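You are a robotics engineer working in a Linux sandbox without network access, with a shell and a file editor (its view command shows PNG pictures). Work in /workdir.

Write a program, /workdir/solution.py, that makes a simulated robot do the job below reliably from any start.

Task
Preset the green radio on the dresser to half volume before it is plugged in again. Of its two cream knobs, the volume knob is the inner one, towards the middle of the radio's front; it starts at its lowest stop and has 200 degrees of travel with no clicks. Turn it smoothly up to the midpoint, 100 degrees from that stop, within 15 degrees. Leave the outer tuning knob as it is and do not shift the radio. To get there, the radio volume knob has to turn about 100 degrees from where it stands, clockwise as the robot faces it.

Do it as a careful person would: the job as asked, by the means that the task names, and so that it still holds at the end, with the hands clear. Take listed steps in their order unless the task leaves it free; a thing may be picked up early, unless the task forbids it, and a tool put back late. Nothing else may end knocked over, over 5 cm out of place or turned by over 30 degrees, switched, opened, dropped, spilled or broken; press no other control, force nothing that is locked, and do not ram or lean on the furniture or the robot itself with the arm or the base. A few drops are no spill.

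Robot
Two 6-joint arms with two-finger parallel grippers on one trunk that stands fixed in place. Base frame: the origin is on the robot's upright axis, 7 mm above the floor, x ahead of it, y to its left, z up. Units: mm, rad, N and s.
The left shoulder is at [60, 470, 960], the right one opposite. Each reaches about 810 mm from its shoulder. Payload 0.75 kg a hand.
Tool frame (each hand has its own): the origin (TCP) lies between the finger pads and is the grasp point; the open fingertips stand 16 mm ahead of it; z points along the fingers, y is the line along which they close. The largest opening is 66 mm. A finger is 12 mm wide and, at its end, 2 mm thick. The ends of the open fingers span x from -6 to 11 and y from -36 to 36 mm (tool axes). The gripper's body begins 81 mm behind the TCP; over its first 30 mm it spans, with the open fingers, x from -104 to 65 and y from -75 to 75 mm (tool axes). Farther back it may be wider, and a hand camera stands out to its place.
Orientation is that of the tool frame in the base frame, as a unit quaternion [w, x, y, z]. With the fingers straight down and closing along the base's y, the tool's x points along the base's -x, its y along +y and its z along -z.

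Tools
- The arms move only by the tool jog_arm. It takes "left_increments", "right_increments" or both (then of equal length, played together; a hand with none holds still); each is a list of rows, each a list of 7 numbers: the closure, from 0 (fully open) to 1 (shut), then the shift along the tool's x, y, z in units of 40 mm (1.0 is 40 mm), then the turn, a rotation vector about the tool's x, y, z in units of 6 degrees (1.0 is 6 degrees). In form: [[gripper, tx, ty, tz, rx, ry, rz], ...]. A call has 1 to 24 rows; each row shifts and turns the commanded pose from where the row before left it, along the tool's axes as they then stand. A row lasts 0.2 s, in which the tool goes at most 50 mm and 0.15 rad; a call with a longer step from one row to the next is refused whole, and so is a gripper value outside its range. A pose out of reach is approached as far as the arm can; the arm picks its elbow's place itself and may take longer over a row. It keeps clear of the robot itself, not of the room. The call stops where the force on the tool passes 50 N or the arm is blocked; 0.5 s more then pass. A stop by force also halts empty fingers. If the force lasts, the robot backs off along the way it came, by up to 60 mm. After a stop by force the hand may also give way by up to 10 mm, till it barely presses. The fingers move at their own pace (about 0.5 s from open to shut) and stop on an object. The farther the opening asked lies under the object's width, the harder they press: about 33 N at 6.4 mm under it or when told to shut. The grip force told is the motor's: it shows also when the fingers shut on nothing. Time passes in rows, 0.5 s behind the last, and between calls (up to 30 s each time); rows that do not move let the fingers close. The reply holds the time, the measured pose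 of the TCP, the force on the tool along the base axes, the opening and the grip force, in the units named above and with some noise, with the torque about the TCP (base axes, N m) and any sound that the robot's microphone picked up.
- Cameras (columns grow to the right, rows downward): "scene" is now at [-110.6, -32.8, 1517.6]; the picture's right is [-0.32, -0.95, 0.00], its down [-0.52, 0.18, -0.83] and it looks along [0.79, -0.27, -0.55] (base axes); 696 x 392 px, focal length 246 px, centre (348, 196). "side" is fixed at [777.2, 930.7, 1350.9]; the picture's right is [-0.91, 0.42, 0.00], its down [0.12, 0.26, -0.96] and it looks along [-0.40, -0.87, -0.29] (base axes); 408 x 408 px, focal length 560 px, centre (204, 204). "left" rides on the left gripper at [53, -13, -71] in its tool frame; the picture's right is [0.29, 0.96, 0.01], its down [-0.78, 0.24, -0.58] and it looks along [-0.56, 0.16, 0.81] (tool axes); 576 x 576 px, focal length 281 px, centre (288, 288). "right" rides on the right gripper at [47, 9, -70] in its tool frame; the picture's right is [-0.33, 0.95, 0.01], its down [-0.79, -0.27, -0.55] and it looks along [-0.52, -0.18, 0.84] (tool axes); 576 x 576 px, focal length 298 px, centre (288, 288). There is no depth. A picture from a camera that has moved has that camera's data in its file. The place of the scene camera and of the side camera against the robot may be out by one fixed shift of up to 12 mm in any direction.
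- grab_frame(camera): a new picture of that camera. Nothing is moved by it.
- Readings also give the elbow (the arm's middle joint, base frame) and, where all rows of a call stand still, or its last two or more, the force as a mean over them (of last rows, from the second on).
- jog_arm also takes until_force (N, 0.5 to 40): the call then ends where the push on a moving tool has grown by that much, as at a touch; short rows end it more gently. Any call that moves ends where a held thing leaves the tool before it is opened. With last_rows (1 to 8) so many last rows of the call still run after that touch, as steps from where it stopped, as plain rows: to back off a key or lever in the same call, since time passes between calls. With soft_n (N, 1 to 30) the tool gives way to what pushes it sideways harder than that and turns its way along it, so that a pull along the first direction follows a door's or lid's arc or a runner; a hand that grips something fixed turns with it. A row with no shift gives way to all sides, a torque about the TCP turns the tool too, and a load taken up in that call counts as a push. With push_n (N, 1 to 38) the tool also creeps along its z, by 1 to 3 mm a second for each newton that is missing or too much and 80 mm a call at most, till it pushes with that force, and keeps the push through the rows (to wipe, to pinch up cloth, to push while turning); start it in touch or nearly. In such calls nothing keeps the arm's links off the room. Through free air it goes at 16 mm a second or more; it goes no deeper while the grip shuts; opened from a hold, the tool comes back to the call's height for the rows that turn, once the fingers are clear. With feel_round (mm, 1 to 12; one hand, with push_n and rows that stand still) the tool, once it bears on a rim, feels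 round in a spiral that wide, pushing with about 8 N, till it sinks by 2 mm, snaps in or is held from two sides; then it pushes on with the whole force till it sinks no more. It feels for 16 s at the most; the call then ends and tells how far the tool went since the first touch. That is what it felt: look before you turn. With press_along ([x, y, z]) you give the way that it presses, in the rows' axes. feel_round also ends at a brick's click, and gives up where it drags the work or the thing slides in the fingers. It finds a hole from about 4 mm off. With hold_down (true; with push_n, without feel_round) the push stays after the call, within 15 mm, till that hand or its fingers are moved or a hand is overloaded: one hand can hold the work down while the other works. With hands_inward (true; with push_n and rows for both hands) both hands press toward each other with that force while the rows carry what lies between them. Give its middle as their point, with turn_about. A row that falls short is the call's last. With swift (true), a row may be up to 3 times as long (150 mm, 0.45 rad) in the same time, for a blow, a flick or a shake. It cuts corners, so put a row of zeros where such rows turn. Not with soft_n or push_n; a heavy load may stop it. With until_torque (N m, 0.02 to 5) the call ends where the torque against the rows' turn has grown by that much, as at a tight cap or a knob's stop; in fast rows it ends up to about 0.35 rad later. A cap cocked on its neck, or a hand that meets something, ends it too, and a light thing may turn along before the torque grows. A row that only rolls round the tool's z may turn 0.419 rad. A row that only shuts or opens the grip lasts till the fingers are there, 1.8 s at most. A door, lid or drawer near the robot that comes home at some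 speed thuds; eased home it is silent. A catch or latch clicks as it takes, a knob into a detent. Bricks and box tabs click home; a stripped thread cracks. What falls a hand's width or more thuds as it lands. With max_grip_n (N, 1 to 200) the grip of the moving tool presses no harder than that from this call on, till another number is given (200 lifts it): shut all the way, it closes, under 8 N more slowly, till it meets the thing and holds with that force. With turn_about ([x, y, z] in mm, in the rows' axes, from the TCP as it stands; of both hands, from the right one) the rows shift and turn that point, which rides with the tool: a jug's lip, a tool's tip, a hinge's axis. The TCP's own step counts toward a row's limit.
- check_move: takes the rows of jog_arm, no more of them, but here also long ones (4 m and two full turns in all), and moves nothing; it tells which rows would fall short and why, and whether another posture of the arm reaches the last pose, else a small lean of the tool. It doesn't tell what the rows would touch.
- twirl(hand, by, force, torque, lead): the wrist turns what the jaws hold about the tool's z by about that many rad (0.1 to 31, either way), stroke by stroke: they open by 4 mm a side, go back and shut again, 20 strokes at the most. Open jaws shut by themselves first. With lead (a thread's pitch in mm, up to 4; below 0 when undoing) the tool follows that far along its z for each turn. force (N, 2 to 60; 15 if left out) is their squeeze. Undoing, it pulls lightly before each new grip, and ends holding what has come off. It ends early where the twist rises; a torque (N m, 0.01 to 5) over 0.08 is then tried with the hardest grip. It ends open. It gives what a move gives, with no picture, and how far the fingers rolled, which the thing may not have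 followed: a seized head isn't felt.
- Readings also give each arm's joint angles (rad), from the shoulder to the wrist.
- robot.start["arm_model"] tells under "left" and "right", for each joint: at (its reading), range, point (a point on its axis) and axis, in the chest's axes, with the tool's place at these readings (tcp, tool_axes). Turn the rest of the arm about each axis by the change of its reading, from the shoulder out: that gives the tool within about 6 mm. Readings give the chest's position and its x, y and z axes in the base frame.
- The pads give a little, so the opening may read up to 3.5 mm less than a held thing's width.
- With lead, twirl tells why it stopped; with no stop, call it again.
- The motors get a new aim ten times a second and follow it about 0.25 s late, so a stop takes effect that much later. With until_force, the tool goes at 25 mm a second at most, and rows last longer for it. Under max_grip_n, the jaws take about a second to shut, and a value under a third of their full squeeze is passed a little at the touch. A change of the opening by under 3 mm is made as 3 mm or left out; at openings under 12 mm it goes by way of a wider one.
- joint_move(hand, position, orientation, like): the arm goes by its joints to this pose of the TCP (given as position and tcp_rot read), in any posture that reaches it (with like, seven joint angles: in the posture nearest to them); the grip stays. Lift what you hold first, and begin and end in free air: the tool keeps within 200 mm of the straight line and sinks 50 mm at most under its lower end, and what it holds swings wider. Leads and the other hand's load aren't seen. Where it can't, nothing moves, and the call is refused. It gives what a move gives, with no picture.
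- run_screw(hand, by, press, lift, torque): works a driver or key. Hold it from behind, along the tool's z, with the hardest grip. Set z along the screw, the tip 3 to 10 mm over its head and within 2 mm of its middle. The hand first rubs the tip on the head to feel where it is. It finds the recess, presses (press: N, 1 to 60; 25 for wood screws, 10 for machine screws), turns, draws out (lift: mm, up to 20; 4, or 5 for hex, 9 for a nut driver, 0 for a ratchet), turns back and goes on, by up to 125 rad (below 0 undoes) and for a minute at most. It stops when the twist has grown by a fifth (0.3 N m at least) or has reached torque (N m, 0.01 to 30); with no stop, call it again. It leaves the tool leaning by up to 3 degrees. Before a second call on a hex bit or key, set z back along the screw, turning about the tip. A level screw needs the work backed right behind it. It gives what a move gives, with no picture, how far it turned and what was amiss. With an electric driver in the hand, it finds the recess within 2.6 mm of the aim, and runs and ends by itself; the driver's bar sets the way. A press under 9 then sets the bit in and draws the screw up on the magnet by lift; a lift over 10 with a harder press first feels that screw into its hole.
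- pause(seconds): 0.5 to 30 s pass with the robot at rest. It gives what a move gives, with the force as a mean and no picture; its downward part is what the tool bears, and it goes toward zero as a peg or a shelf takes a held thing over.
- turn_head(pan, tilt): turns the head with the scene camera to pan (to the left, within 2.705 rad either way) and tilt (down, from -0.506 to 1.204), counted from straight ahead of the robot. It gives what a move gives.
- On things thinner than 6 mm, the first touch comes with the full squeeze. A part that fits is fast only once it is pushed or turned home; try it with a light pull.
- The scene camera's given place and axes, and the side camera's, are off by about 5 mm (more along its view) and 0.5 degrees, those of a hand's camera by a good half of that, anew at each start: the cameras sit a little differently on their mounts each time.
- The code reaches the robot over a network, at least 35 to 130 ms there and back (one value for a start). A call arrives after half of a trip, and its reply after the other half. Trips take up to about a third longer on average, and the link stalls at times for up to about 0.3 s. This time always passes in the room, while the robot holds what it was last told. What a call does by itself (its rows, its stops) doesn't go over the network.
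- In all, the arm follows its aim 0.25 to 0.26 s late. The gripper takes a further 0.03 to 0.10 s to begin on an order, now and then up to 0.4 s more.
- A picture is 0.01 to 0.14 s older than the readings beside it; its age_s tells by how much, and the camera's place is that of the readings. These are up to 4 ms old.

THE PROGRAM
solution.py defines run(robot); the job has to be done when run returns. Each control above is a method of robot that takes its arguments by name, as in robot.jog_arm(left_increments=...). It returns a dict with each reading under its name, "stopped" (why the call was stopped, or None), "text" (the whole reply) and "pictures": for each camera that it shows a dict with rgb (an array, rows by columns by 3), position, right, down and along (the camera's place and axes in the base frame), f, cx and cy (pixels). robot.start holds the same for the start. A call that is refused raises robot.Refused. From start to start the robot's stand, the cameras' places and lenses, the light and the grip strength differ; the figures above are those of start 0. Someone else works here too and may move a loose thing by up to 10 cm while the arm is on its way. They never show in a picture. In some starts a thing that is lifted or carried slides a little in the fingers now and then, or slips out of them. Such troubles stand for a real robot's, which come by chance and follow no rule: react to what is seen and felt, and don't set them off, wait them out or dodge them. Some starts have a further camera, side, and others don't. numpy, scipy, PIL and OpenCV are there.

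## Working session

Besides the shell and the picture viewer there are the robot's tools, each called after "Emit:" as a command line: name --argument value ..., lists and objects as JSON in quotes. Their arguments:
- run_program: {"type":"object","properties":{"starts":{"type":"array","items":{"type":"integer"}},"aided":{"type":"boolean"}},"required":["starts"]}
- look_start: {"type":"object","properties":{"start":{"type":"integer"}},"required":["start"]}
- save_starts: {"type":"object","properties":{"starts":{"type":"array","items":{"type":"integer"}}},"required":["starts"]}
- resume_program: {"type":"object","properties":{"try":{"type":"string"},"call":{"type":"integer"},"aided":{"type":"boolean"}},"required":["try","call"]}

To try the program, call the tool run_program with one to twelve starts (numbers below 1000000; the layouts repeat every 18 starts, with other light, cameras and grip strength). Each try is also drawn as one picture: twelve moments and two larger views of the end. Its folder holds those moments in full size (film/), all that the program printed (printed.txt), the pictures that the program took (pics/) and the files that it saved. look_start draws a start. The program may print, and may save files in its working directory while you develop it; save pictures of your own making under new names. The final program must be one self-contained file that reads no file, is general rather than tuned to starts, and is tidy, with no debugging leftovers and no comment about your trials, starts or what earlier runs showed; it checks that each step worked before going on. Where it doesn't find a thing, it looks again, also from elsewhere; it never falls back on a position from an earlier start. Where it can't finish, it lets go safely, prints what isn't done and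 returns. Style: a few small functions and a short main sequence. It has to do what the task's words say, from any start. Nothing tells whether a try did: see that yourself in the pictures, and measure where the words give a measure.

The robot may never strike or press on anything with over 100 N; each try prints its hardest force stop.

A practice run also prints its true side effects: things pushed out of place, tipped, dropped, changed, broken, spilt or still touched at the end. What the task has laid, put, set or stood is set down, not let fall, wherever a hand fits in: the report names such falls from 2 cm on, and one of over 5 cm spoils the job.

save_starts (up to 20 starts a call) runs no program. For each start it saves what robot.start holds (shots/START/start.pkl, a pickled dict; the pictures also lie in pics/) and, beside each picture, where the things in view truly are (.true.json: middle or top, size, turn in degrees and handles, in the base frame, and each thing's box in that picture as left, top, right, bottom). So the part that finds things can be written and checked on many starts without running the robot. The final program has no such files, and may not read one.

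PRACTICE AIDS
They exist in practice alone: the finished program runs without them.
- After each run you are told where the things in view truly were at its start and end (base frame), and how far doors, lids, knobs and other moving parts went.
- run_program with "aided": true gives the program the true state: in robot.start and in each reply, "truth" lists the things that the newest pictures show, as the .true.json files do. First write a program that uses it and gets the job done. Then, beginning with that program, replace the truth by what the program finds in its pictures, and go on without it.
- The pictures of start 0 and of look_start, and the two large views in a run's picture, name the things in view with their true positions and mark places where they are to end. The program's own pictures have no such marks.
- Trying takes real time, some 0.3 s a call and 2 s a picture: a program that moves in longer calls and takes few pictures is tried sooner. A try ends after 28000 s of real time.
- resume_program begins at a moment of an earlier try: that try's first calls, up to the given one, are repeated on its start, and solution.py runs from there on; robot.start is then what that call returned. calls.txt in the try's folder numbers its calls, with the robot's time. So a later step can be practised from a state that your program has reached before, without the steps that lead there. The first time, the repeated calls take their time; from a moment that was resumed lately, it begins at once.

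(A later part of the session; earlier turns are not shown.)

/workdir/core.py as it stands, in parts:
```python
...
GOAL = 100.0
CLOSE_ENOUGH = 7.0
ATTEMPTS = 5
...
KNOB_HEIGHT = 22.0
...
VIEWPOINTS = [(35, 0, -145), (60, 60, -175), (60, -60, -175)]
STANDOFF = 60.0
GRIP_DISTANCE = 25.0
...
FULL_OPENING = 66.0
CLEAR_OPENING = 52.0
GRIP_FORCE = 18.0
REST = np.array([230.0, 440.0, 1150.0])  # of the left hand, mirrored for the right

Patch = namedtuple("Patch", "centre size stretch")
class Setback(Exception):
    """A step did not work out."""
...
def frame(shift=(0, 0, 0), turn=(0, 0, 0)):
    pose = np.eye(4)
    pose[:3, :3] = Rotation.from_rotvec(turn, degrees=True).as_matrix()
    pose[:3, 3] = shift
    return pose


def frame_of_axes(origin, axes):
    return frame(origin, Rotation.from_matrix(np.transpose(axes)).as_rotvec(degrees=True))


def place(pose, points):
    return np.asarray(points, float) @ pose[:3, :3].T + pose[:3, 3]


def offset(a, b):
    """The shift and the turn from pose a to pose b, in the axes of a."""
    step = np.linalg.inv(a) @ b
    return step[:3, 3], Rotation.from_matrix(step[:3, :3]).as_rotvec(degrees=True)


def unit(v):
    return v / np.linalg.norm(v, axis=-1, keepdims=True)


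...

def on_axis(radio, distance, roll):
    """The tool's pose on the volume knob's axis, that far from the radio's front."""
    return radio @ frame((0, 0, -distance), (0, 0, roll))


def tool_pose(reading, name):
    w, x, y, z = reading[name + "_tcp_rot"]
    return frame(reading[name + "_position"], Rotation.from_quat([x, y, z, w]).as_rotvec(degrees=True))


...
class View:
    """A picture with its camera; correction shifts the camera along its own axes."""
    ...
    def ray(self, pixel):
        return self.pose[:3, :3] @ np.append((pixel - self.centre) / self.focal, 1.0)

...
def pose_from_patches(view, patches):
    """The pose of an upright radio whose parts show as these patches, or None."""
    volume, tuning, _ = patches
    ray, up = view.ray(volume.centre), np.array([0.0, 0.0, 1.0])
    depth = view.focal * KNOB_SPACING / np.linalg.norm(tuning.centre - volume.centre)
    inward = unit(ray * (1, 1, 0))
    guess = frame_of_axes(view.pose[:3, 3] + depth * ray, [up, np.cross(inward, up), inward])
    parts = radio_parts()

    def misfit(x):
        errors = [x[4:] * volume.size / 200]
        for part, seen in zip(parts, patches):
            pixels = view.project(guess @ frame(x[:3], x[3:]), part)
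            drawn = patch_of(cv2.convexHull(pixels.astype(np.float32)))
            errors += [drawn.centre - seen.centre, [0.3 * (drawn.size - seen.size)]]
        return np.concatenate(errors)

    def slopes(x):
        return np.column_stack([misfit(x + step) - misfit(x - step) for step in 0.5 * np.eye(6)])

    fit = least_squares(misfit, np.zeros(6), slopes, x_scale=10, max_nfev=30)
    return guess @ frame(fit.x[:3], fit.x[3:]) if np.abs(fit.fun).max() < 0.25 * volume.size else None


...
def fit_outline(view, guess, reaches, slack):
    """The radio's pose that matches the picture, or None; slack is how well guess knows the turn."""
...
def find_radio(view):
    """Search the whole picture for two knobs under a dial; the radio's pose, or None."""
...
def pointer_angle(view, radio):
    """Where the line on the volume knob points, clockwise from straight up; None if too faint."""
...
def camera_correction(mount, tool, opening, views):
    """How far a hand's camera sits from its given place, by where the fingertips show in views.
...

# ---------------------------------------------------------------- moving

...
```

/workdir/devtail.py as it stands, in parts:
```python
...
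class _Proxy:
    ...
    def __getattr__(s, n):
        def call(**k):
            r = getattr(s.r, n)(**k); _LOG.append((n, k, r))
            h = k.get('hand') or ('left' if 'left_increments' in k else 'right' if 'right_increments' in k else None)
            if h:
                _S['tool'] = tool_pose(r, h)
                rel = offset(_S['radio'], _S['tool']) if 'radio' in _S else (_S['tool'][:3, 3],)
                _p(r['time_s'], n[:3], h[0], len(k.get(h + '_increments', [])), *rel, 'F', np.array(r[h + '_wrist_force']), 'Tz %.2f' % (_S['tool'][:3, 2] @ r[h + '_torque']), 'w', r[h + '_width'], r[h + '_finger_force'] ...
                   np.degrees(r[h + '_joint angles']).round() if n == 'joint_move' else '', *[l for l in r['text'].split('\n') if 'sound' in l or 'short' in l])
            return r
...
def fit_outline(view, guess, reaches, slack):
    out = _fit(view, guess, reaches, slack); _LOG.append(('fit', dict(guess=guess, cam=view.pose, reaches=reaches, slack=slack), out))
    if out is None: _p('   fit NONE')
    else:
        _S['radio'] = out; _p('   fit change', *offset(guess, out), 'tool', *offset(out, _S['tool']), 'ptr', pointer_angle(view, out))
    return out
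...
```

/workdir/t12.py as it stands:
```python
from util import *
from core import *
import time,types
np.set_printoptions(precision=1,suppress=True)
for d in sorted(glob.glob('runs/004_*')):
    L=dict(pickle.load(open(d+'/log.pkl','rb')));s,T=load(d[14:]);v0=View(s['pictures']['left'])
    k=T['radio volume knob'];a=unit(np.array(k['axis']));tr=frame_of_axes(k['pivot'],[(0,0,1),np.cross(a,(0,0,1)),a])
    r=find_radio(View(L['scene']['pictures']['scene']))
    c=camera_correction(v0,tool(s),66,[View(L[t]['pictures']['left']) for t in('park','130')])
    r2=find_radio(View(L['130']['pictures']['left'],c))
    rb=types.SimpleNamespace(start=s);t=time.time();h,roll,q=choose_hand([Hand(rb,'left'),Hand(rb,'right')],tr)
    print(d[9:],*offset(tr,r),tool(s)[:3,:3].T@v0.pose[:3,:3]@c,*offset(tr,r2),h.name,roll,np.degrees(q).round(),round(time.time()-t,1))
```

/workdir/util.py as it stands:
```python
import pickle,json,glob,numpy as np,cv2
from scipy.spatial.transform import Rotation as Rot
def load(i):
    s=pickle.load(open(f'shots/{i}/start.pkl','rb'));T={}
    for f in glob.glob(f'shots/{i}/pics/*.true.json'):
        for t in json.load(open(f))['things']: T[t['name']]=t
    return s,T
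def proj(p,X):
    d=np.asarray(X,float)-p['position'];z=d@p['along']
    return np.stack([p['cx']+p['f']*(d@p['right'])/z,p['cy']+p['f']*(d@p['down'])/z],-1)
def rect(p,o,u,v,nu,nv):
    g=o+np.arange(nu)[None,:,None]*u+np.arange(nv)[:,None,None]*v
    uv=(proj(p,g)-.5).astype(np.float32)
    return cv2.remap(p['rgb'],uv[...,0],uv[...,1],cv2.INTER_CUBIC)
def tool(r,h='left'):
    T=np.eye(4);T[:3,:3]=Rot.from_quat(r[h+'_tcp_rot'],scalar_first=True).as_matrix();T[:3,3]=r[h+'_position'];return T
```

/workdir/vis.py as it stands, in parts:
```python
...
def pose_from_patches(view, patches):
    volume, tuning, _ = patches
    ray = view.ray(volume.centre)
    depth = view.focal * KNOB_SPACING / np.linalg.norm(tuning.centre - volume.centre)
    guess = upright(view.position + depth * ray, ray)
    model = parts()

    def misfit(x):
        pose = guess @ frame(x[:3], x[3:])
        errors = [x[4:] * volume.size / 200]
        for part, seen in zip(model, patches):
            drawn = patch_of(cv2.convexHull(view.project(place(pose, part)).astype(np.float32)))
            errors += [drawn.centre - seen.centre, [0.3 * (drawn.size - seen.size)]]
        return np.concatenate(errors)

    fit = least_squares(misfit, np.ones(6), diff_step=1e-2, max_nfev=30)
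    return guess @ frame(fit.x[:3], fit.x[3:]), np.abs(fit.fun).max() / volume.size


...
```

```bash
cd /workdir; python3 - <<'E'
s=open('core.py').read()
a=s.index("# ---------------------------------------------------------------- moving")
s=s[:a]+'''class Progress:
    """How far the volume knob stands from its lowest stop, where it starts."""

    def __init__(self):
        self.turned, self.confirmed, self.pointer_at_stop = 0.0, False, None

    @property
    def missing(self):
        return GOAL - self.turned

    def add_stroke(self, angle):
        self.turned, self.confirmed = self.turned + angle, False

    def see_pointer(self, angle):
        if self.pointer_at_stop is None:
            self.pointer_at_stop = angle - self.turned
        else:
            self.turned, self.confirmed = GOAL + wrap(angle - self.pointer_at_stop - GOAL), True


# ---------------------------------------------------------------- moving

class Hand:
    """One arm with its gripper and camera."""

    def __init__(self, robot, name):
        self.robot, self.name, self.reading = robot, name, robot.start
        self.model = robot.start["arm_model"][name]
        self.chest = frame_of_axes(robot.start["chest position"], robot.start["chest axes"])
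        self.shoulder = place(self.chest, self.model["point"][1])
        self.opening = FULL_OPENING
        self.correction = np.zeros(3)
        self.way_back = None
        self.outings = 0

    @property
    def pose(self):
        return tool_pose(self.reading, self.name)

    @property
    def width(self):
        return self.reading[self.name + "_width"]

    @property
    def joints(self):
        return self.reading[self.name + "_joint angles"]

    def look(self):
        return View(self.robot.grab_frame(camera=self.name)["pictures"][self.name], self.correction)

    def calibrate(self, views):
        start = self.robot.start
        mount, tool = View(start["pictures"][self.name]), tool_pose(start, self.name)
        self.correction = camera_correction(mount, tool, self.width, views)

    def take(self, reading):
        self.reading = reading
        if reading["stopped"]:
            raise Setback(f"the {self.name} arm was stopped: {reading['stopped']}")

    def jog(self, steps, **options):
        """Play steps of shift and turn, each along the tool's axes as they then stand."""
        closure = 1 - self.opening / FULL_OPENING
        rows = [[closure, *np.divide(step, (40, 40, 40, 6, 6, 6)).tolist()] for step in steps]
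        for first in range(0, len(rows), 24):
            self.take(self.robot.jog_arm(**{self.name + "_increments": rows[first:first + 24]}, **options))

    def move(self, target, pace=8.0):
        """Go straight to target at pace mm a row, and come to rest."""
        shift, turn = offset(self.pose, target)
        count = int(max(np.linalg.norm(shift) / pace, np.linalg.norm(turn) / 6)) + 1
        steps = [np.r_[place(frame(turn=-turn * i / count), shift), turn] / count for i in range(count)]
        self.jog(steps + [np.zeros(6)])
        shift, turn = offset(self.pose, target)
        if np.linalg.norm(shift) > 45 or np.linalg.norm(turn) > 12:
            raise Setback(f"the {self.name} hand fell short of its aim")

    def creep(self, target, within, pace):
        """Nudge the TCP to target, pace mm along the fingers at a time; whether it got there.

        The joints' friction makes the hand stray as it sets off, so each nudge also steers it back.
        """
        for _ in range(24):
            shift, _ = offset(self.pose, target)
            if off_centre(shift) < within:
                return True
            self.jog([np.r_[0.8 * shift[:2], np.clip(0.8 * shift[2], -pace, pace), 0, 0, 0], np.zeros(6)])
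            if np.linalg.norm(self.reading[self.name + "_wrist_force"]) > FORCE_LIMIT:
                raise Setback(f"the {self.name} hand presses on something")
        return False

    def open_to(self, opening, **options):
        self.opening = opening
        self.jog(np.zeros((5, 6)), **options)

    def swing(self, target, joints):
        x, y, z, w = Rotation.from_matrix(target[:3, :3]).as_quat().tolist()
        self.take(self.robot.joint_move(hand=self.name, position=target[:3, 3].tolist(),
                                        orientation=[w, x, y, z], like=[float(q) for q in joints]))

    def reach_out(self, target, joints):
        """Swing from the place of rest to target, and remember the way back."""
        way_back = target, self.pose, self.joints
        self.outings += 1
        self.swing(target, joints)
        self.way_back = way_back

    def withdraw(self):
        if self.way_back is not None:
            entry, rest, joints = self.way_back
            self.opening = FULL_OPENING
            self.move(entry, pace=15)
            self.swing(rest, joints)
            self.way_back = None

    def step_aside(self, rest):
        self.withdraw()
        self.move(frame(np.multiply(rest, (1, np.sign(self.shoulder[1]), 1)), (0, 180, 0)), pace=30)

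    def pose_at(self, joints):
        pose = self.chest
        for axis, point, at, angle in zip(self.model["axis"], self.model["point"], self.model["at"], joints):
            pose = pose @ frame(point, np.degrees(angle - at) * np.array(axis)) @ frame(np.negative(point))
        return pose @ frame_of_axes(self.model["tcp"], self.model["tool_axes"])

    def postures(self, targets, wrist):
        """Joint angles that lead through targets well within the joints' ranges, or None."""
        low, high = np.transpose(self.model["range"])
        moving = np.eye(7)[high > low]
        low, high = moving @ low, moving @ high

        def misfit(x, target):
            shift, turn = offset(self.pose_at(x @ moving), target)
            return np.r_[shift, 4 * turn]

        x, path = np.clip(moving @ np.r_[self.joints[:4], wrist], low, high), []
        for target in targets:
            fit = least_squares(misfit, x, args=(target,), bounds=(low, high), max_nfev=60)
            x = fit.x
            if fit.cost > 1 or np.minimum(x - low, high - x).min() < 0.25:
                return None
            path.append(x @ moving)
        return path


# ---------------------------------------------------------------- the job

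def survey(robot):
    """Look round with the head till the radio shows; its pose."""
    for tilt, pan in itertools.product((0.65, 0.35, 0.95), (0.0, 0.6, -0.6, 1.2, -1.2)):
        robot.turn_head(pan=pan, tilt=tilt)
        radio = find_radio(View(robot.grab_frame(camera="scene")["pictures"]["scene"]))
        if radio is not None:
            return upright(radio[:3, 3], radio[:3, 2])
    raise Setback("the head camera does not find the radio")


def choose_hand(hands, radio):
    """The hand, its roll at the middle of the stroke and its posture at the first viewpoint."""
    wrist = place(radio, (0, 0, -270))
    ranked = sorted(hands, key=lambda hand: (hand.outings // 2, np.linalg.norm(hand.shoulder - wrist)))
    for hand, roll in itertools.product(ranked, (0, -25, 25, -50, 50, -75, 75)):
        targets = [radio @ frame(VIEWPOINTS[0], (0, 0, roll))]
        targets += [on_axis(radio, STANDOFF, roll + side * GOAL / 2) for side in (1, -1)]
        for seed in ((-2, 1, 0), (2, 1, 0), (0.5, -1, 2.5), (-0.5, -1, -2.5)):
            path = hand.postures(targets, seed)
            if path:
                return hand, roll, path[0]
    raise Setback("neither hand reaches the volume knob")


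def face_radio(hand, radio, roll, joints):
    """Bring the hand in front of the radio and find the radio with the hand's own camera."""
    at_rest = hand.look()
    hand.reach_out(radio @ frame(VIEWPOINTS[0], (0, 0, roll)), joints)
    hand.calibrate([at_rest, hand.look()])
    hand.opening = CLEAR_OPENING
    for viewpoint in VIEWPOINTS:
        hand.move(radio @ frame(viewpoint, (0, 0, roll)), pace=20)
        seen = find_radio(hand.look())
        if seen is not None:
            hand.move(on_axis(seen, STANDOFF + 35, roll))
            return follow(hand.look(), seen)
    raise Setback("the hand's camera does not find the radio")


def follow(view, radio):
    """The radio's pose in a new view: the arm's readings are off by an amount that drifts."""
    for reaches in ((12, 5, 3), (30, 12, 5, 3)):
        seen = fit_outline(view, radio, reaches, slack=1)
        if seen is not None:
            return seen
    raise Setback("the volume knob is not where it was last seen")


def read_knob(hand, radio, roll, progress):
    """Look at the knob's pointer from several sides till two views agree; the radio's pose."""
    angles = []
    for side in (1, 0.5, 0, -0.5, -1):
        hand.move(on_axis(radio, STANDOFF, roll + side * GOAL / 2))
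        view = hand.look()
        radio = follow(view, radio)
        angle = pointer_angle(view, radio)
        if angle is None:
            continue
        gap = min((wrap(other - angle) for other in angles), key=abs, default=180)
        if abs(gap) <= 6:
            progress.see_pointer(angle + gap / 2)
            break
        angles.append(angle)
    return radio


def centre_on_knob(hand, radio, roll):
    """Close in on the knob in shrinking steps, with a look after each."""
    for distance in (STANDOFF, GRIP_DISTANCE + 20, GRIP_DISTANCE + 9):
        hand.move(on_axis(radio, distance, roll))
        radio = follow(hand.look(), radio)
    for _ in range(5):
        hand.creep(on_axis(radio, GRIP_DISTANCE, roll), within=0.5, pace=6)
        radio = follow(hand.look(), radio)
        if off_centre(offset(hand.pose, on_axis(radio, GRIP_DISTANCE, roll))[0]) < 0.9:
            return
    raise Setback("the fingers do not centre on the volume knob")


def twist(hand, progress, force):
    """Grip the knob and turn it by what is missing, in one stroke that eases in and out."""
    hand.open_to(0, max_grip_n=force)
    if not 22 < hand.width < 39:
        raise Setback(f"the fingers closed to {hand.width} mm, which is not the knob")
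    before = hand.pose
    shares = np.sin(np.linspace(0, np.pi, 26)[1:-1]) ** 0.5
    try:
        hand.jog([(0, 0, 0, 0, 0, step) for step in progress.missing * shares / shares.sum()])
    finally:
        progress.add_stroke(offset(before, hand.pose)[1][2])


def let_go(hand):
    """Open the fingers and draw them straight off the knob."""
    hand.open_to(CLEAR_OPENING)
    if not hand.creep(hand.pose @ frame((0, 0, -KNOB_HEIGHT)), within=3, pace=3):
        raise Setback("the hand does not come off the knob")


def set_volume(hand, radio, roll, progress):
    """Turn the knob to the goal; if it lags behind the fingers, go on with a firmer grip."""
    radio = read_knob(hand, radio, roll, progress)
    for force in GRIP_FORCES:
        if abs(progress.missing) <= CLOSE_ENOUGH:
            return
        try:
            centre_on_knob(hand, radio, roll - np.copysign(GOAL / 2, progress.missing))
            twist(hand, progress, force)
        finally:
            let_go(hand)
        before, radio = radio, read_knob(hand, radio, roll, progress)
        moved = np.linalg.norm(offset(before, radio)[0])
        if moved > 8:
            print(f"The radio seems to have shifted by {moved:.0f} mm.")
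    if abs(progress.missing) > CLOSE_ENOUGH:
        raise Setback("the knob does not follow the fingers")


def report(progress):
    source = "its pointer" if progress.confirmed else "the wrist alone"
    verdict = "Done" if abs(progress.missing) <= CLOSE_ENOUGH else "Not done, half volume is not set"
    print(f"{verdict}: the volume knob stands {progress.turned:.0f} degrees from its stop, going by {source}.")


def run(robot):
    hands, progress = [Hand(robot, "left"), Hand(robot, "right")], Progress()
    for attempt in range(ATTEMPTS):
        try:
            for hand in hands:
                hand.step_aside(RESTS[attempt % len(RESTS)])
            radio = survey(robot)
            hand, roll, joints = choose_hand(hands, radio)
            radio = face_radio(hand, radio, roll, joints)
            set_volume(hand, radio, roll, progress)
            break
        except (Setback, robot.Refused) as trouble:
            print(f"Attempt {attempt + 1} of {ATTEMPTS} ended early: {trouble}.")
    try:
        for hand in hands:
            hand.withdraw()
    except (Setback, robot.Refused) as trouble:
        print(f"The hand is not back at rest: {trouble}.")
    report(progress)
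'''
s=s.replace('''GRIP_FORCE = 18.0
REST = np.array([230.0, 440.0, 1150.0])  # of the left hand, mirrored for the right
''','''GRIP_FORCES = (18.0, 26.0, 33.0)
FORCE_LIMIT = 42.0  # above what the joints' friction alone shows
RESTS = [(230, 440, 1150), (200, 560, 1130)]  # of the left hand, mirrored for the right
''')
s=s.replace('''def on_axis(''','''def wrap(angle):
    return (angle + 180) % 360 - 180


def off_centre(shift):
    """The size of an error in the tool's axes; along the fingers it matters less."""
    return np.linalg.norm(shift * (1, 1, 0.4))


def upright(origin, heading):
    """A pose with x straight up and z level, along heading."""
    up, inward = np.array([0.0, 0.0, 1.0]), unit(heading * (1, 1, 0))
    return frame_of_axes(origin, [up, np.cross(inward, up), inward])


def on_axis(''')
s=s.replace('''    ray, up = view.ray(volume.centre), np.array([0.0, 0.0, 1.0])
''','''    ray = view.ray(volume.centre)
''').replace('''    inward = unit(ray * (1, 1, 0))
    guess = frame_of_axes(view.pose[:3, 3] + depth * ray, [up, np.cross(inward, up), inward])
''','''    guess = upright(view.pose[:3, 3] + depth * ray, ray)
''')
open('core.py','w').write(s)
E
python3 t12.py | cut -c1-9,75-; cat core.py devtail.py > solution.py
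cat > t14.py <<'E'
from util import *
from core import *
import time,types
s,T=load(0);rb=types.SimpleNamespace(start=s);H=[Hand(rb,'left'),Hand(rb,'right')]
for h in H: h.reading={h.name+'_joint angles':list(np.radians([10,-31,0,100,0,110,10]))}
for x in(480,560,640):
  for yaw in(-60,-35,-20,0,27):
    o=[]
    for y in range(-450,451,75):
        try: h,roll,q=choose_hand(H,upright(np.array([x,y,955.]),np.array([np.cos(np.radians(yaw)),np.sin(np.radians(yaw)),0])));o.append(f"{h.name[0]}{roll}{'+' if q[5]>0 else '-'}")
        except Setback: o.append('.')
    print(f'{x} {yaw:4}',*[f'{v:6}' for v in o])
E
time python3 t14.py
```

```text
start1 [  [-0.5  1.8  0.4] left 0 [  64.   29.    0.  103. -125.   58.  -38.] 0.0
start11 [] [-3.9  2.5 -0.7] left 0 [  63.   32.    0.   98. -124.   55.  -40.] 0.0
start14 [   8. ] [ 3.7 -0.1 -0.8] left 0 [  63.   31.    0.   98. -124.   55.  -41.] 0.0
start16 [] [0.8 1.2 1.2] left 0 [  62.   28.    0.  105. -124.   59.  -38.] 0.0
start25 [   9.6] [2.9 0.8 0.9] left 0 [ 62.   5.   0. 144. -91.  90. -31.] 0.0
start3 [3  1.  -1.7] left 0 [  58.   31.    0.  100. -132.   53.  -34.] 0.0
start4 [ . ] [ 0.8 -4.8 -4.2] left 0 [  68.   29.    0.  105. -116.   66.  -40.] 0.0
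480  -60 r0+    .      .      l-75-  l-75-  l-75-  l0+    l0+    l0+    l0+    l0+    l0+    l0+   
480  -35 r0+    r0+    r0+    r0+    l0+    l0+    l0+    l75-   l-75-  l-75-  .      l0+    l0+   
480  -20 r0+    r0+    r0+    r0+    r0+    l0+    l0+    l0+    l0+    l0+    .      .      .     
480    0 .      .      r0+    r0+    r0+    r0+    l0+    l0+    l0+    l0+    l0+    .      .     
480   27 r0+    .      .      r-75-  r0+    r0+    r0+    r0+    l0+    l0+    l0+    l0+    l0+   
560  -60 r0+    r0+    .      .      l0+    l0+    l0+    l0+    l0+    l0+    l0+    l0+    l0+   
560  -35 r0+    r0+    r0+    r0+    l0+    l0+    l75-   l-75-  l-75-  l-75-  l0+    l0+    l0+   
560  -20 r0+    r0+    r0+    r0+    r0+    l0+    l0+    l0+    l0+    l75-   l-75-  l0+    l0+   
560    0 r-75-  r0+    r0+    r0+    r0+    r0+    l0+    l0+    l0+    l0+    l0+    l0+    l-75- 
560   27 r0+    r0+    r75-   r-75-  r-75-  r0+    r0+    r0+    l0+    l0+    l0+    l0+    l0+   
640  -60 r0+    r0+    .      .      .      l0+    l0+    l0+    l0+    l0+    l0+    l0+    l0+   
640  -35 r0+    r0+    r0+    r0+    .      l0+    l75-   l-75-  l-75-  l0+    l0+    l0+    l0+   
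640  -20 r0+    r0+    r0+    r0+    r0+    .      l0+    l0+    l75-   l-75-  l-75-  l0+    l0+   
640    0 r-75-  r-75-  r0+    r0+    r0+    r0+    .      l0+    l0+    l0+    l0+    l75-   l-75- 
640   27 r0+    r0+    r0+    r-75-  r-75-  r-75-  r0+    r0+    .      l0+    l0+    l0+    l0+   Traceback (most recent call last):
  File "/workdir/t12.py", line 11, in <module>
    rb=types.SimpleNamespace(start=s);t=time.time();h,roll,q=choose_hand([Hand(rb,'left'),Hand(rb,'right')],tr)
                                                             ~~~~~~~~~~~^^^^^^^^^^^^^^^^^^^^^^^^^^^^^^^^^^^^^^^
  File "/workdir/core.py", line 462, in choose_hand
    raise Setback("neither hand reaches the volume knob")
core.Setback: neither hand reaches the volume knob

real	1m2.501s
user	1m2.666s
sys	0m0.032s
```

```bash
cd /workdir; cat > t15.py <<'E'
from util import *
import core
from core import *
import time,types
np.set_printoptions(precision=2,suppress=True)
s,T=load(5);print(s['chest position'],s['chest axes'],s['arm_model']['left'])
k=T['radio volume knob'];tr=upright(k['pivot'],np.array(k['axis']))
ls=core.least_squares
def f(*a,**k):
    r=ls(*a,**k);print(r.x,r.cost,r.nfev);return r
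core.least_squares=f
h=Hand(types.SimpleNamespace(start=s),'left');h.postures([tr@frame(VIEWPOINTS[0]),on_axis(tr,60,50),on_axis(tr,60,-50)],(-2,1,0))
E
python3 t15.py
```

```text
[-0.2, -0.0, 960.0] [[1.0, 0.0, 0.0], [0.0, 1.0, 0.0], [0.0, 0.0, 1.0]] {'at': [1.07163, 0.46688, 0.0, 0.77824, 0.00035, 1.90922, 1.07146], 'range': [[-3.05433, 3.05433], [-1.81514, 1.22173], [0.0, 0.0], [0.03491, 3.10669], [-3.05433, 3.05433], [-1.8326, 2.19911], [-3.05433, 3.05433]], 'point': [[60.0, 470.0, -48.0], [60.0, 470.0, 0.0], [60.0, 470.0, 0.0], [150.1, 304.8, 241.1], [240.8, 138.4, 305.1], [286.1, 55.2, 337.1], [285.5, 56.4, 232.4]], 'axis': [[0.0, 0.0, -1.0], [0.878, 0.4787, 0.0], [0.0, 0.0, 0.0], [0.878, 0.4787, 0.0], [-0.4535, 0.8318, -0.3201], [0.878, 0.4786, -0.0003], [0.0063, -0.011, 0.9999]], 'slides': [False, False, False, False, False, False, False], 'tcp': [285.0, 57.4, 137.4], 'tool_axes': [[-1.0, -0.0006, 0.0055], [-0.0006, 0.9999, 0.011], [-0.0055, 0.011, -0.9999]]}
[ 1.03  0.69  1.44 -2.16  0.85 -0.78] 2.4007269306719728e-26 9
[ 0.93  0.99  0.98 -2.11  0.69 -1.78] 1.6223776200880539e-24 8
```

```bash
cd /workdir; python3 - <<'E'
s=open('core.py').read()
s=s.replace("np.minimum(x - low, high - x).min() < 0.25","(np.minimum(x - low, high - x) < JOINT_MARGINS).any()")
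s=s.replace("RESTS = ","JOINT_MARGINS = (0.05, 0.05, 0.2, 0.25, 0.2, 0.25)\nRESTS = ",1)
open('core.py','w').write(s)
s=open('devtail.py').read()
s=s.replace("if n == 'joint_move' else ''","if n == 'joint_move' or 'max_grip_n' in k else ''")
open('devtail.py','w').write(s)
E
cat core.py devtail.py > solution.py
```

```text
(no output)
```

Emit:
run_program --starts '[5,23,41,8,7]'

```text
start 5: the program ran to its end; ended at 56 s after 40 calls; force stops 0; side effects: none; picture: runs/006_start5/film.png
truly, at the start (base frame, mm): radio volume knob middle [626.0, -68.0, 957.0], turned to 0.0 degrees (shut 0.0, open 200.0); radio tuning knob middle [605.0, -124.0, 957.0], turned to 0.0 degrees (shut 0.0, open 280.0); kitchen radio middle [694.0, -59.0, 980.0], turned -111.0 degrees
truly, at the end (base frame, mm): radio volume knob middle [626.0, -68.0, 957.0], turned to 96.0 degrees (shut 0.0, open 200.0)
truly, parts that move: radio volume knob turns from 0 (shut) to 200 (open) degrees: 0 at the start, 0 to 99.6 on the way, 96 at the end; radio tuning knob turns from 0 (shut) to 280 (open) degrees: 0 at the start, 0 to 0 on the way, 0 at the end; left dresser drawer slides from 0 (shut) to 323 (open) mm: 0 at the start, 0 to 0 on the way, 0 at the end
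Done: the volume knob stands 96 degrees from its stop, going by its pointer.

start 23: the program ran to its end; ended at 126 s after 111 calls; force stops 0; side effects: none; picture: runs/006_start23/film.png
truly, at the start (base frame, mm): radio volume knob middle [626.0, -68.0, 957.0], turned to 0.0 degrees (shut 0.0, open 200.0); radio tuning knob middle [605.0, -124.0, 957.0], turned to 0.0 degrees (shut 0.0, open 280.0); kitchen radio middle [694.0, -59.0, 980.0], turned -111.0 degrees; radio cord middle [728.0, -208.0, 914.0]
truly, at the end (base frame, mm): radio volume knob middle [626.0, -68.0, 957.0], turned to 99.5 degrees (shut 0.0, open 200.0)
truly, parts that move: radio volume knob turns from 0 (shut) to 200 (open) degrees: 0 at the start, 0 to 99.9 on the way, 99.5 at the end; radio tuning knob turns from 0 (shut) to 280 (open) degrees: 0 at the start, 0 to 0 on the way, 0 at the end; left dresser drawer slides from 0 (shut) to 323 (open) mm: 0 at the start, 0 to 0 on the way, 0 at the end
Done: the volume knob stands 100 degrees from its stop, going by its pointer.

start 41: the program ran to its end; ended at 52 s after 39 calls; force stops 0; side effects: none; picture: runs/006_start41/film.png
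truly, at the start (base frame, mm): radio volume knob middle [626.0, -68.0, 957.0], turned to 0.0 degrees (shut 0.0, open 200.0); radio tuning knob middle [605.0, -124.0, 957.0], turned to 0.0 degrees (shut 0.0, open 280.0); kitchen radio middle [694.0, -59.0, 980.0], turned -111.0 degrees
truly, at the end (base frame, mm): radio volume knob middle [626.0, -68.0, 957.0], turned to 99.3 degrees (shut 0.0, open 200.0)
truly, parts that move: radio volume knob turns from 0 (shut) to 200 (open) degrees: 0 at the start, 0 to 100.2 on the way, 99.3 at the end; radio tuning knob turns from 0 (shut) to 280 (open) degrees: 0 at the start, 0 to 0 on the way, 0 at the end; left dresser drawer slides from 0 (shut) to 323 (open) mm: 0 at the start, 0 to 0 on the way, 0 at the end
Done: the volume knob stands 98 degrees from its stop, going by its pointer.

start 8: the program ran to its end; ended at 77 s after 66 calls; force stops 0; side effects: none; picture: runs/006_start8/film.png
truly, at the start (base frame, mm): radio volume knob middle [579.0, -108.0, 950.0], turned to 0.0 degrees (shut 0.0, open 200.0); radio tuning knob middle [552.0, -162.0, 950.0], turned to 0.0 degrees (shut 0.0, open 280.0); kitchen radio middle [647.0, -107.0, 973.0], turned -117.0 degrees; radio cord middle [658.0, -242.0, 907.0]; radio plug middle [658.0, -305.0, 904.0], turned 160.0 degrees
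truly, at the end (base frame, mm): radio volume knob middle [578.0, -108.0, 950.0], turned to 100.3 degrees (shut 0.0, open 200.0)
truly, parts that move: radio volume knob turns from 0 (shut) to 200 (open) degrees: 0 at the start, 0 to 100.3 on the way, 100.3 at the end; radio tuning knob turns from 0 (shut) to 280 (open) degrees: 0 at the start, 0 to 0 on the way, 0 at the end; left dresser drawer slides from 0 (shut) to 323 (open) mm: 0 at the start, 0 to 0 on the way, 0 at the end
Done: the volume knob stands 100 degrees from its stop, going by its pointer.

start 7: the program ran to its end; ended at 52 s after 40 calls; force stops 0; side effects: none; picture: runs/006_start7/film.png
truly, at the start (base frame, mm): radio volume knob middle [468.0, 410.0, 962.0], turned to 0.0 degrees (shut 0.0, open 200.0); kitchen radio middle [508.0, 465.0, 984.0], turned -63.0 degrees; radio tuning knob middle [495.0, 356.0, 962.0], turned to 0.0 degrees (shut 0.0, open 280.0); radio cord middle [640.0, 389.0, 918.0]; radio plug middle [716.0, 365.0, 915.0], turned -133.0 degrees; cream mug middle [723.0, 584.0, 1299.0], turned -59.0 degrees; left dresser drawer middle [671.0, 398.0, 782.0], slid to 0.0 (shut 0.0, open 323.0)
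truly, at the end (base frame, mm): radio volume knob middle [468.0, 410.0, 962.0], turned to 99.3 degrees (shut 0.0, open 200.0); kitchen radio middle [508.0, 465.0, 984.0], turned -63.0 degrees; radio tuning knob middle [495.0, 356.0, 962.0], turned to 0.0 degrees (shut 0.0, open 280.0)
truly, parts that move: radio volume knob turns from 0 (shut) to 200 (open) degrees: 0 at the start, 0 to 99.3 on the way, 99.3 at the end; radio tuning knob turns from 0 (shut) to 280 (open) degrees: 0 at the start, 0 to 0 on the way, 0 at the end; left dresser drawer slides from 0 (shut) to 323 (open) mm: 0 at the start, 0 to 0 on the way, 0 at the end
Done: the volume knob stands 98 degrees from its stop, going by its pointer.
```

```bash
cd /workdir; sq(){ sed 's/  */ /g; s/\[ /[/g; s/ Tz [-0-9.]*//; s/fit change/fit/'; }; echo 5; grep -A22 -E ' w 3[0-9]' runs/006_start5/dev.txt | head -17 | sq; echo 23; sed -n '20,42p' runs/006_start23/dev.txt | sq | cut -c1-90; for s in 23 41 8 7; do grep -E ' w 3[0-9]' runs/006_start$s/dev.txt | sq; done
```

```text
5
32.9 jog l 5 [-0.1 -0.1 -24.5] [-0.3 0.3 -50. ] F [-12.9 14.4 6.7] w 32.8 16.0 [51. 67. 0. 35. -109. 35. -20.]
38.3 jog l 24 [-0.1 0.3 -24.2] [0.1 0.5 49.5] F [4.7 -6.3 0.9] w 32.8 15.6 
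40.2 jog l 5 [0.1 0.7 -24.1] [0.1 0.5 49.7] F [4.3 -5.6 1.5] w 51.8 0.0 
41.2 jog l 2 [-13.1 -0.2 -26.4] [-0.4 -0.1 50.4] F [14.7 -14.4 -2.2] w 51.8 1.2 
42.3 jog l 2 [-15.2 -1.6 -27.5] [-0.4 -0.8 50.8] F [21. -19.5 -8.8] w 51.8 1.1 
43.3 jog l 2 [-11.2 2.7 -31.7] [-0.8 -1.9 51.2] F [14.7 -14.8 -9.7] w 51.8 0.4 
44.6 jog l 2 [-1.8 1.6 -34.6] [-0.8 -1.9 51.2] F [20.6 -22.3 -9.5] w 51.8 0.0 
45.6 jog l 2 [-0.2 -0. -37.3] [-0.8 -1.7 51.2] F [21.3 -23. -9.8] w 51.8 0.1 
46.6 jog l 2 [-0.4 1.3 -40.3] [-0.8 -1.7 51.2] F [21.1 -23.5 -10. ] w 51.8 0.0 
48.0 jog l 4 [2.7 -1.5 -60.2] [0.4 0.5 50.2] F [18.9 -22.2 -7.7] w 51.8 0.0 
 fit [-0.1 0.1 0.2] [0.1 0.1 -0. ] tool [1.8 -0.5 -60.3] [-0.1 -0.1 50.2] ptr 97
50.0 jog l 6 [4. -0.7 -60.3] [0.1 0.3 25.2] F [-1.5 2.9 -5.1] w 51.8 0.1 
 fit [0.2 0.1 0.2] [0.1 -0.1 -0. ] tool [3.7 -0.9 -60.5] [-0. 0.4 25.2] ptr 98
52.4 jog l 8 [30.4 2.5 -153.3] [-2. -0.3 -2.7] F [12.3 -17.2 -7.4] w 65.9 0.0 
55.7 joi l 0 [174.5 -359.6 -540.6] [-119.2 -14.6 114.7] F [9.5 -2.5 6.8] w 65.9 0.0 [9. -30. 0. 102. 0. 110. 8.]
23
29.3 jog l 2 [0.6 0.4 -24.9] [-0.3 0.1 -49.9] F [-19.5 19.5 6.2] w 52.0 0.1 
30.3 jog l 2 [0.5 -0.5 -24.5] [-0.3 0.1 -49.9] F [-12.1 10.7 5.5] w 52.0 0.0 
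31.4 jog l 2 [0.3 -0.4 -24.5] [-0.2 0.1 -50. ] F [-11.5 11.7 7. ] w 52.0 0.0 
32.4 jog l 2 [0.3 -0.4 -24.5] [-0.2 0.1 -50. ] F [-11.1 11.9 6. ] w 52.0 0.0 
33.4 jog l 2 [1. -0.2 -24.5] [-0.4 0.2 -50.1] F [1.3 -2.4 4.2] w 52.0 0.0 
34.4 jog l 2 [1. -0.2 -24.5] [-0.4 0.2 -50.1] F [-0.6 0.8 3.4] w 52.0 0.0 
35.6 jog l 2 [-1.3 0. -24.8] [-0.4 0.2 -50.1] F [4.6 -5.4 2.2] w 52.0 0.0 
36.6 jog l 2 [-3.1 0.1 -25.1] [-0.3 -0. -49.8] F [6.3 -5.8 2.6] w 52.0 0.0 
37.7 jog l 2 [-4.4 -0.1 -25.3] [-0.2 -0.2 -49.8] F [-0.9 1. 2.1] w 52.0 0.1 
38.7 jog l 2 [-4.9 -0.4 -25.3] [-0. -0.3 -49.7] F [2.7 -2.2 -0.4] w 52.0 0.0 
39.7 jog l 2 [-6.2 -1.1 -25.4] [0.2 -0.6 -49.6] F [4.7 -4.4 -2.5] w 52.0 0.1 
40.8 jog l 2 [-2.1 -0.7 -24.9] [0.6 -0.7 -49.5] F [-9.8 11.1 0.4] w 52.0 0.1 
41.8 jog l 2 [-0.8 0.2 -25. ] [0.5 -0.7 -49.4] F [-9.6 11.9 0.5] w 52.0 0.0 
42.8 jog l 2 [0.1 0.1 -24.8] [0.6 -0.7 -49.5] F [-9.8 12.2 0.1] w 52.0 0.0 
 fit [-1.2 0.4 -0.2] [-0.1 -0.3 0. ] tool [1.1 -0.3 -24.6] [0.5 -0.4 -49.5] ptr 359
44.0 jog l 2 [1.5 0.2 -24.8] [0.5 -0.4 -49.6] F [2.6 -2.4 -0.1] w 52.0 0.0 
45.0 jog l 2 [1.5 0.8 -25.2] [0.5 -0.4 -49.6] F [0.8 -0.5 -0.5] w 52.0 0.1 
46.0 jog l 2 [0.6 1.3 -25.5] [0.2 -0.3 -49.7] F [11. -10.5 -2.3] w 52.0 0.1 
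47.1 jog l 2 [-0.5 1.4 -25.6] [0.2 -0.4 -49.7] F [10.5 -12.6 -2.2] w 52.0 0.1 
48.1 jog l 2 [-0.5 1.4 -25.6] [0.2 -0.4 -49.7] F [-0.6 -0.4 -0.8] w 52.0 0.1 
49.1 jog l 2 [-0.5 0.1 -24.9] [0.3 -0.3 -49.8] F [2.1 -5. -2. ] w 52.0 0.1 
50.1 jog l 2 [-0.5 0.1 -24.9] [0.3 -0.3 -49.8] F [3.2 -4.5 -1.1] w 52.0 0.0 
51.1 jog l 2 [-0.5 0.1 -24.9] [0.3 -0.3 -49.6] F [2.8 -4.6 -2.7] w 52.0 0.0 
103.2 jog l 5 [-0.4 -0.1 -24.8] [-0.1 0.5 -50.2] F [-0.3 2. 4.4] w 32.6 15.4 [51. 67. 0. 36. -111. 35. -19.]
108.6 jog l 24 [-0.6 -0.3 -25. ] [0.4 0.6 49.3] F [0.9 -0.1 3.2] w 32.3 16.1 
30.0 jog l 5 [0.3 -0.3 -24.3] [-0.1 0.3 -49.7] F [-12. 13.2 6. ] w 32.8 15.5 [51. 67. 0. 35. -109. 35. -20.]
35.4 jog l 24 [0.5 0.8 -24.4] [0.1 0.3 50.3] F [-8.7 9.3 4.9] w 32.6 15.5 
55.5 jog l 5 [0.7 -0.6 -25. ] [0.8 -1.7 -49. ] F [18.1 -26.9 -5. ] w 32.4 17.6 [55. 64. 0. 43. -115. 33. -10.]
61.0 jog l 24 [0.7 -0.5 -25.6] [-0.9 -1.4 50.9] F [6.6 -8.5 -2.3] w 32.4 16.4 
30.1 jog l 5 [-0.4 0.1 -24.8] [-0. 0.2 -50.6] F [-7.6 5.8 4.8] w 32.5 16.9 [34. 16. 0. 138. -114. 80. 26.]
35.5 jog l 24 [-0.6 -0.3 -24.7] [0.2 -0. 48.8] F [-13. 4. 5.6] w 32.5 15.8 
```

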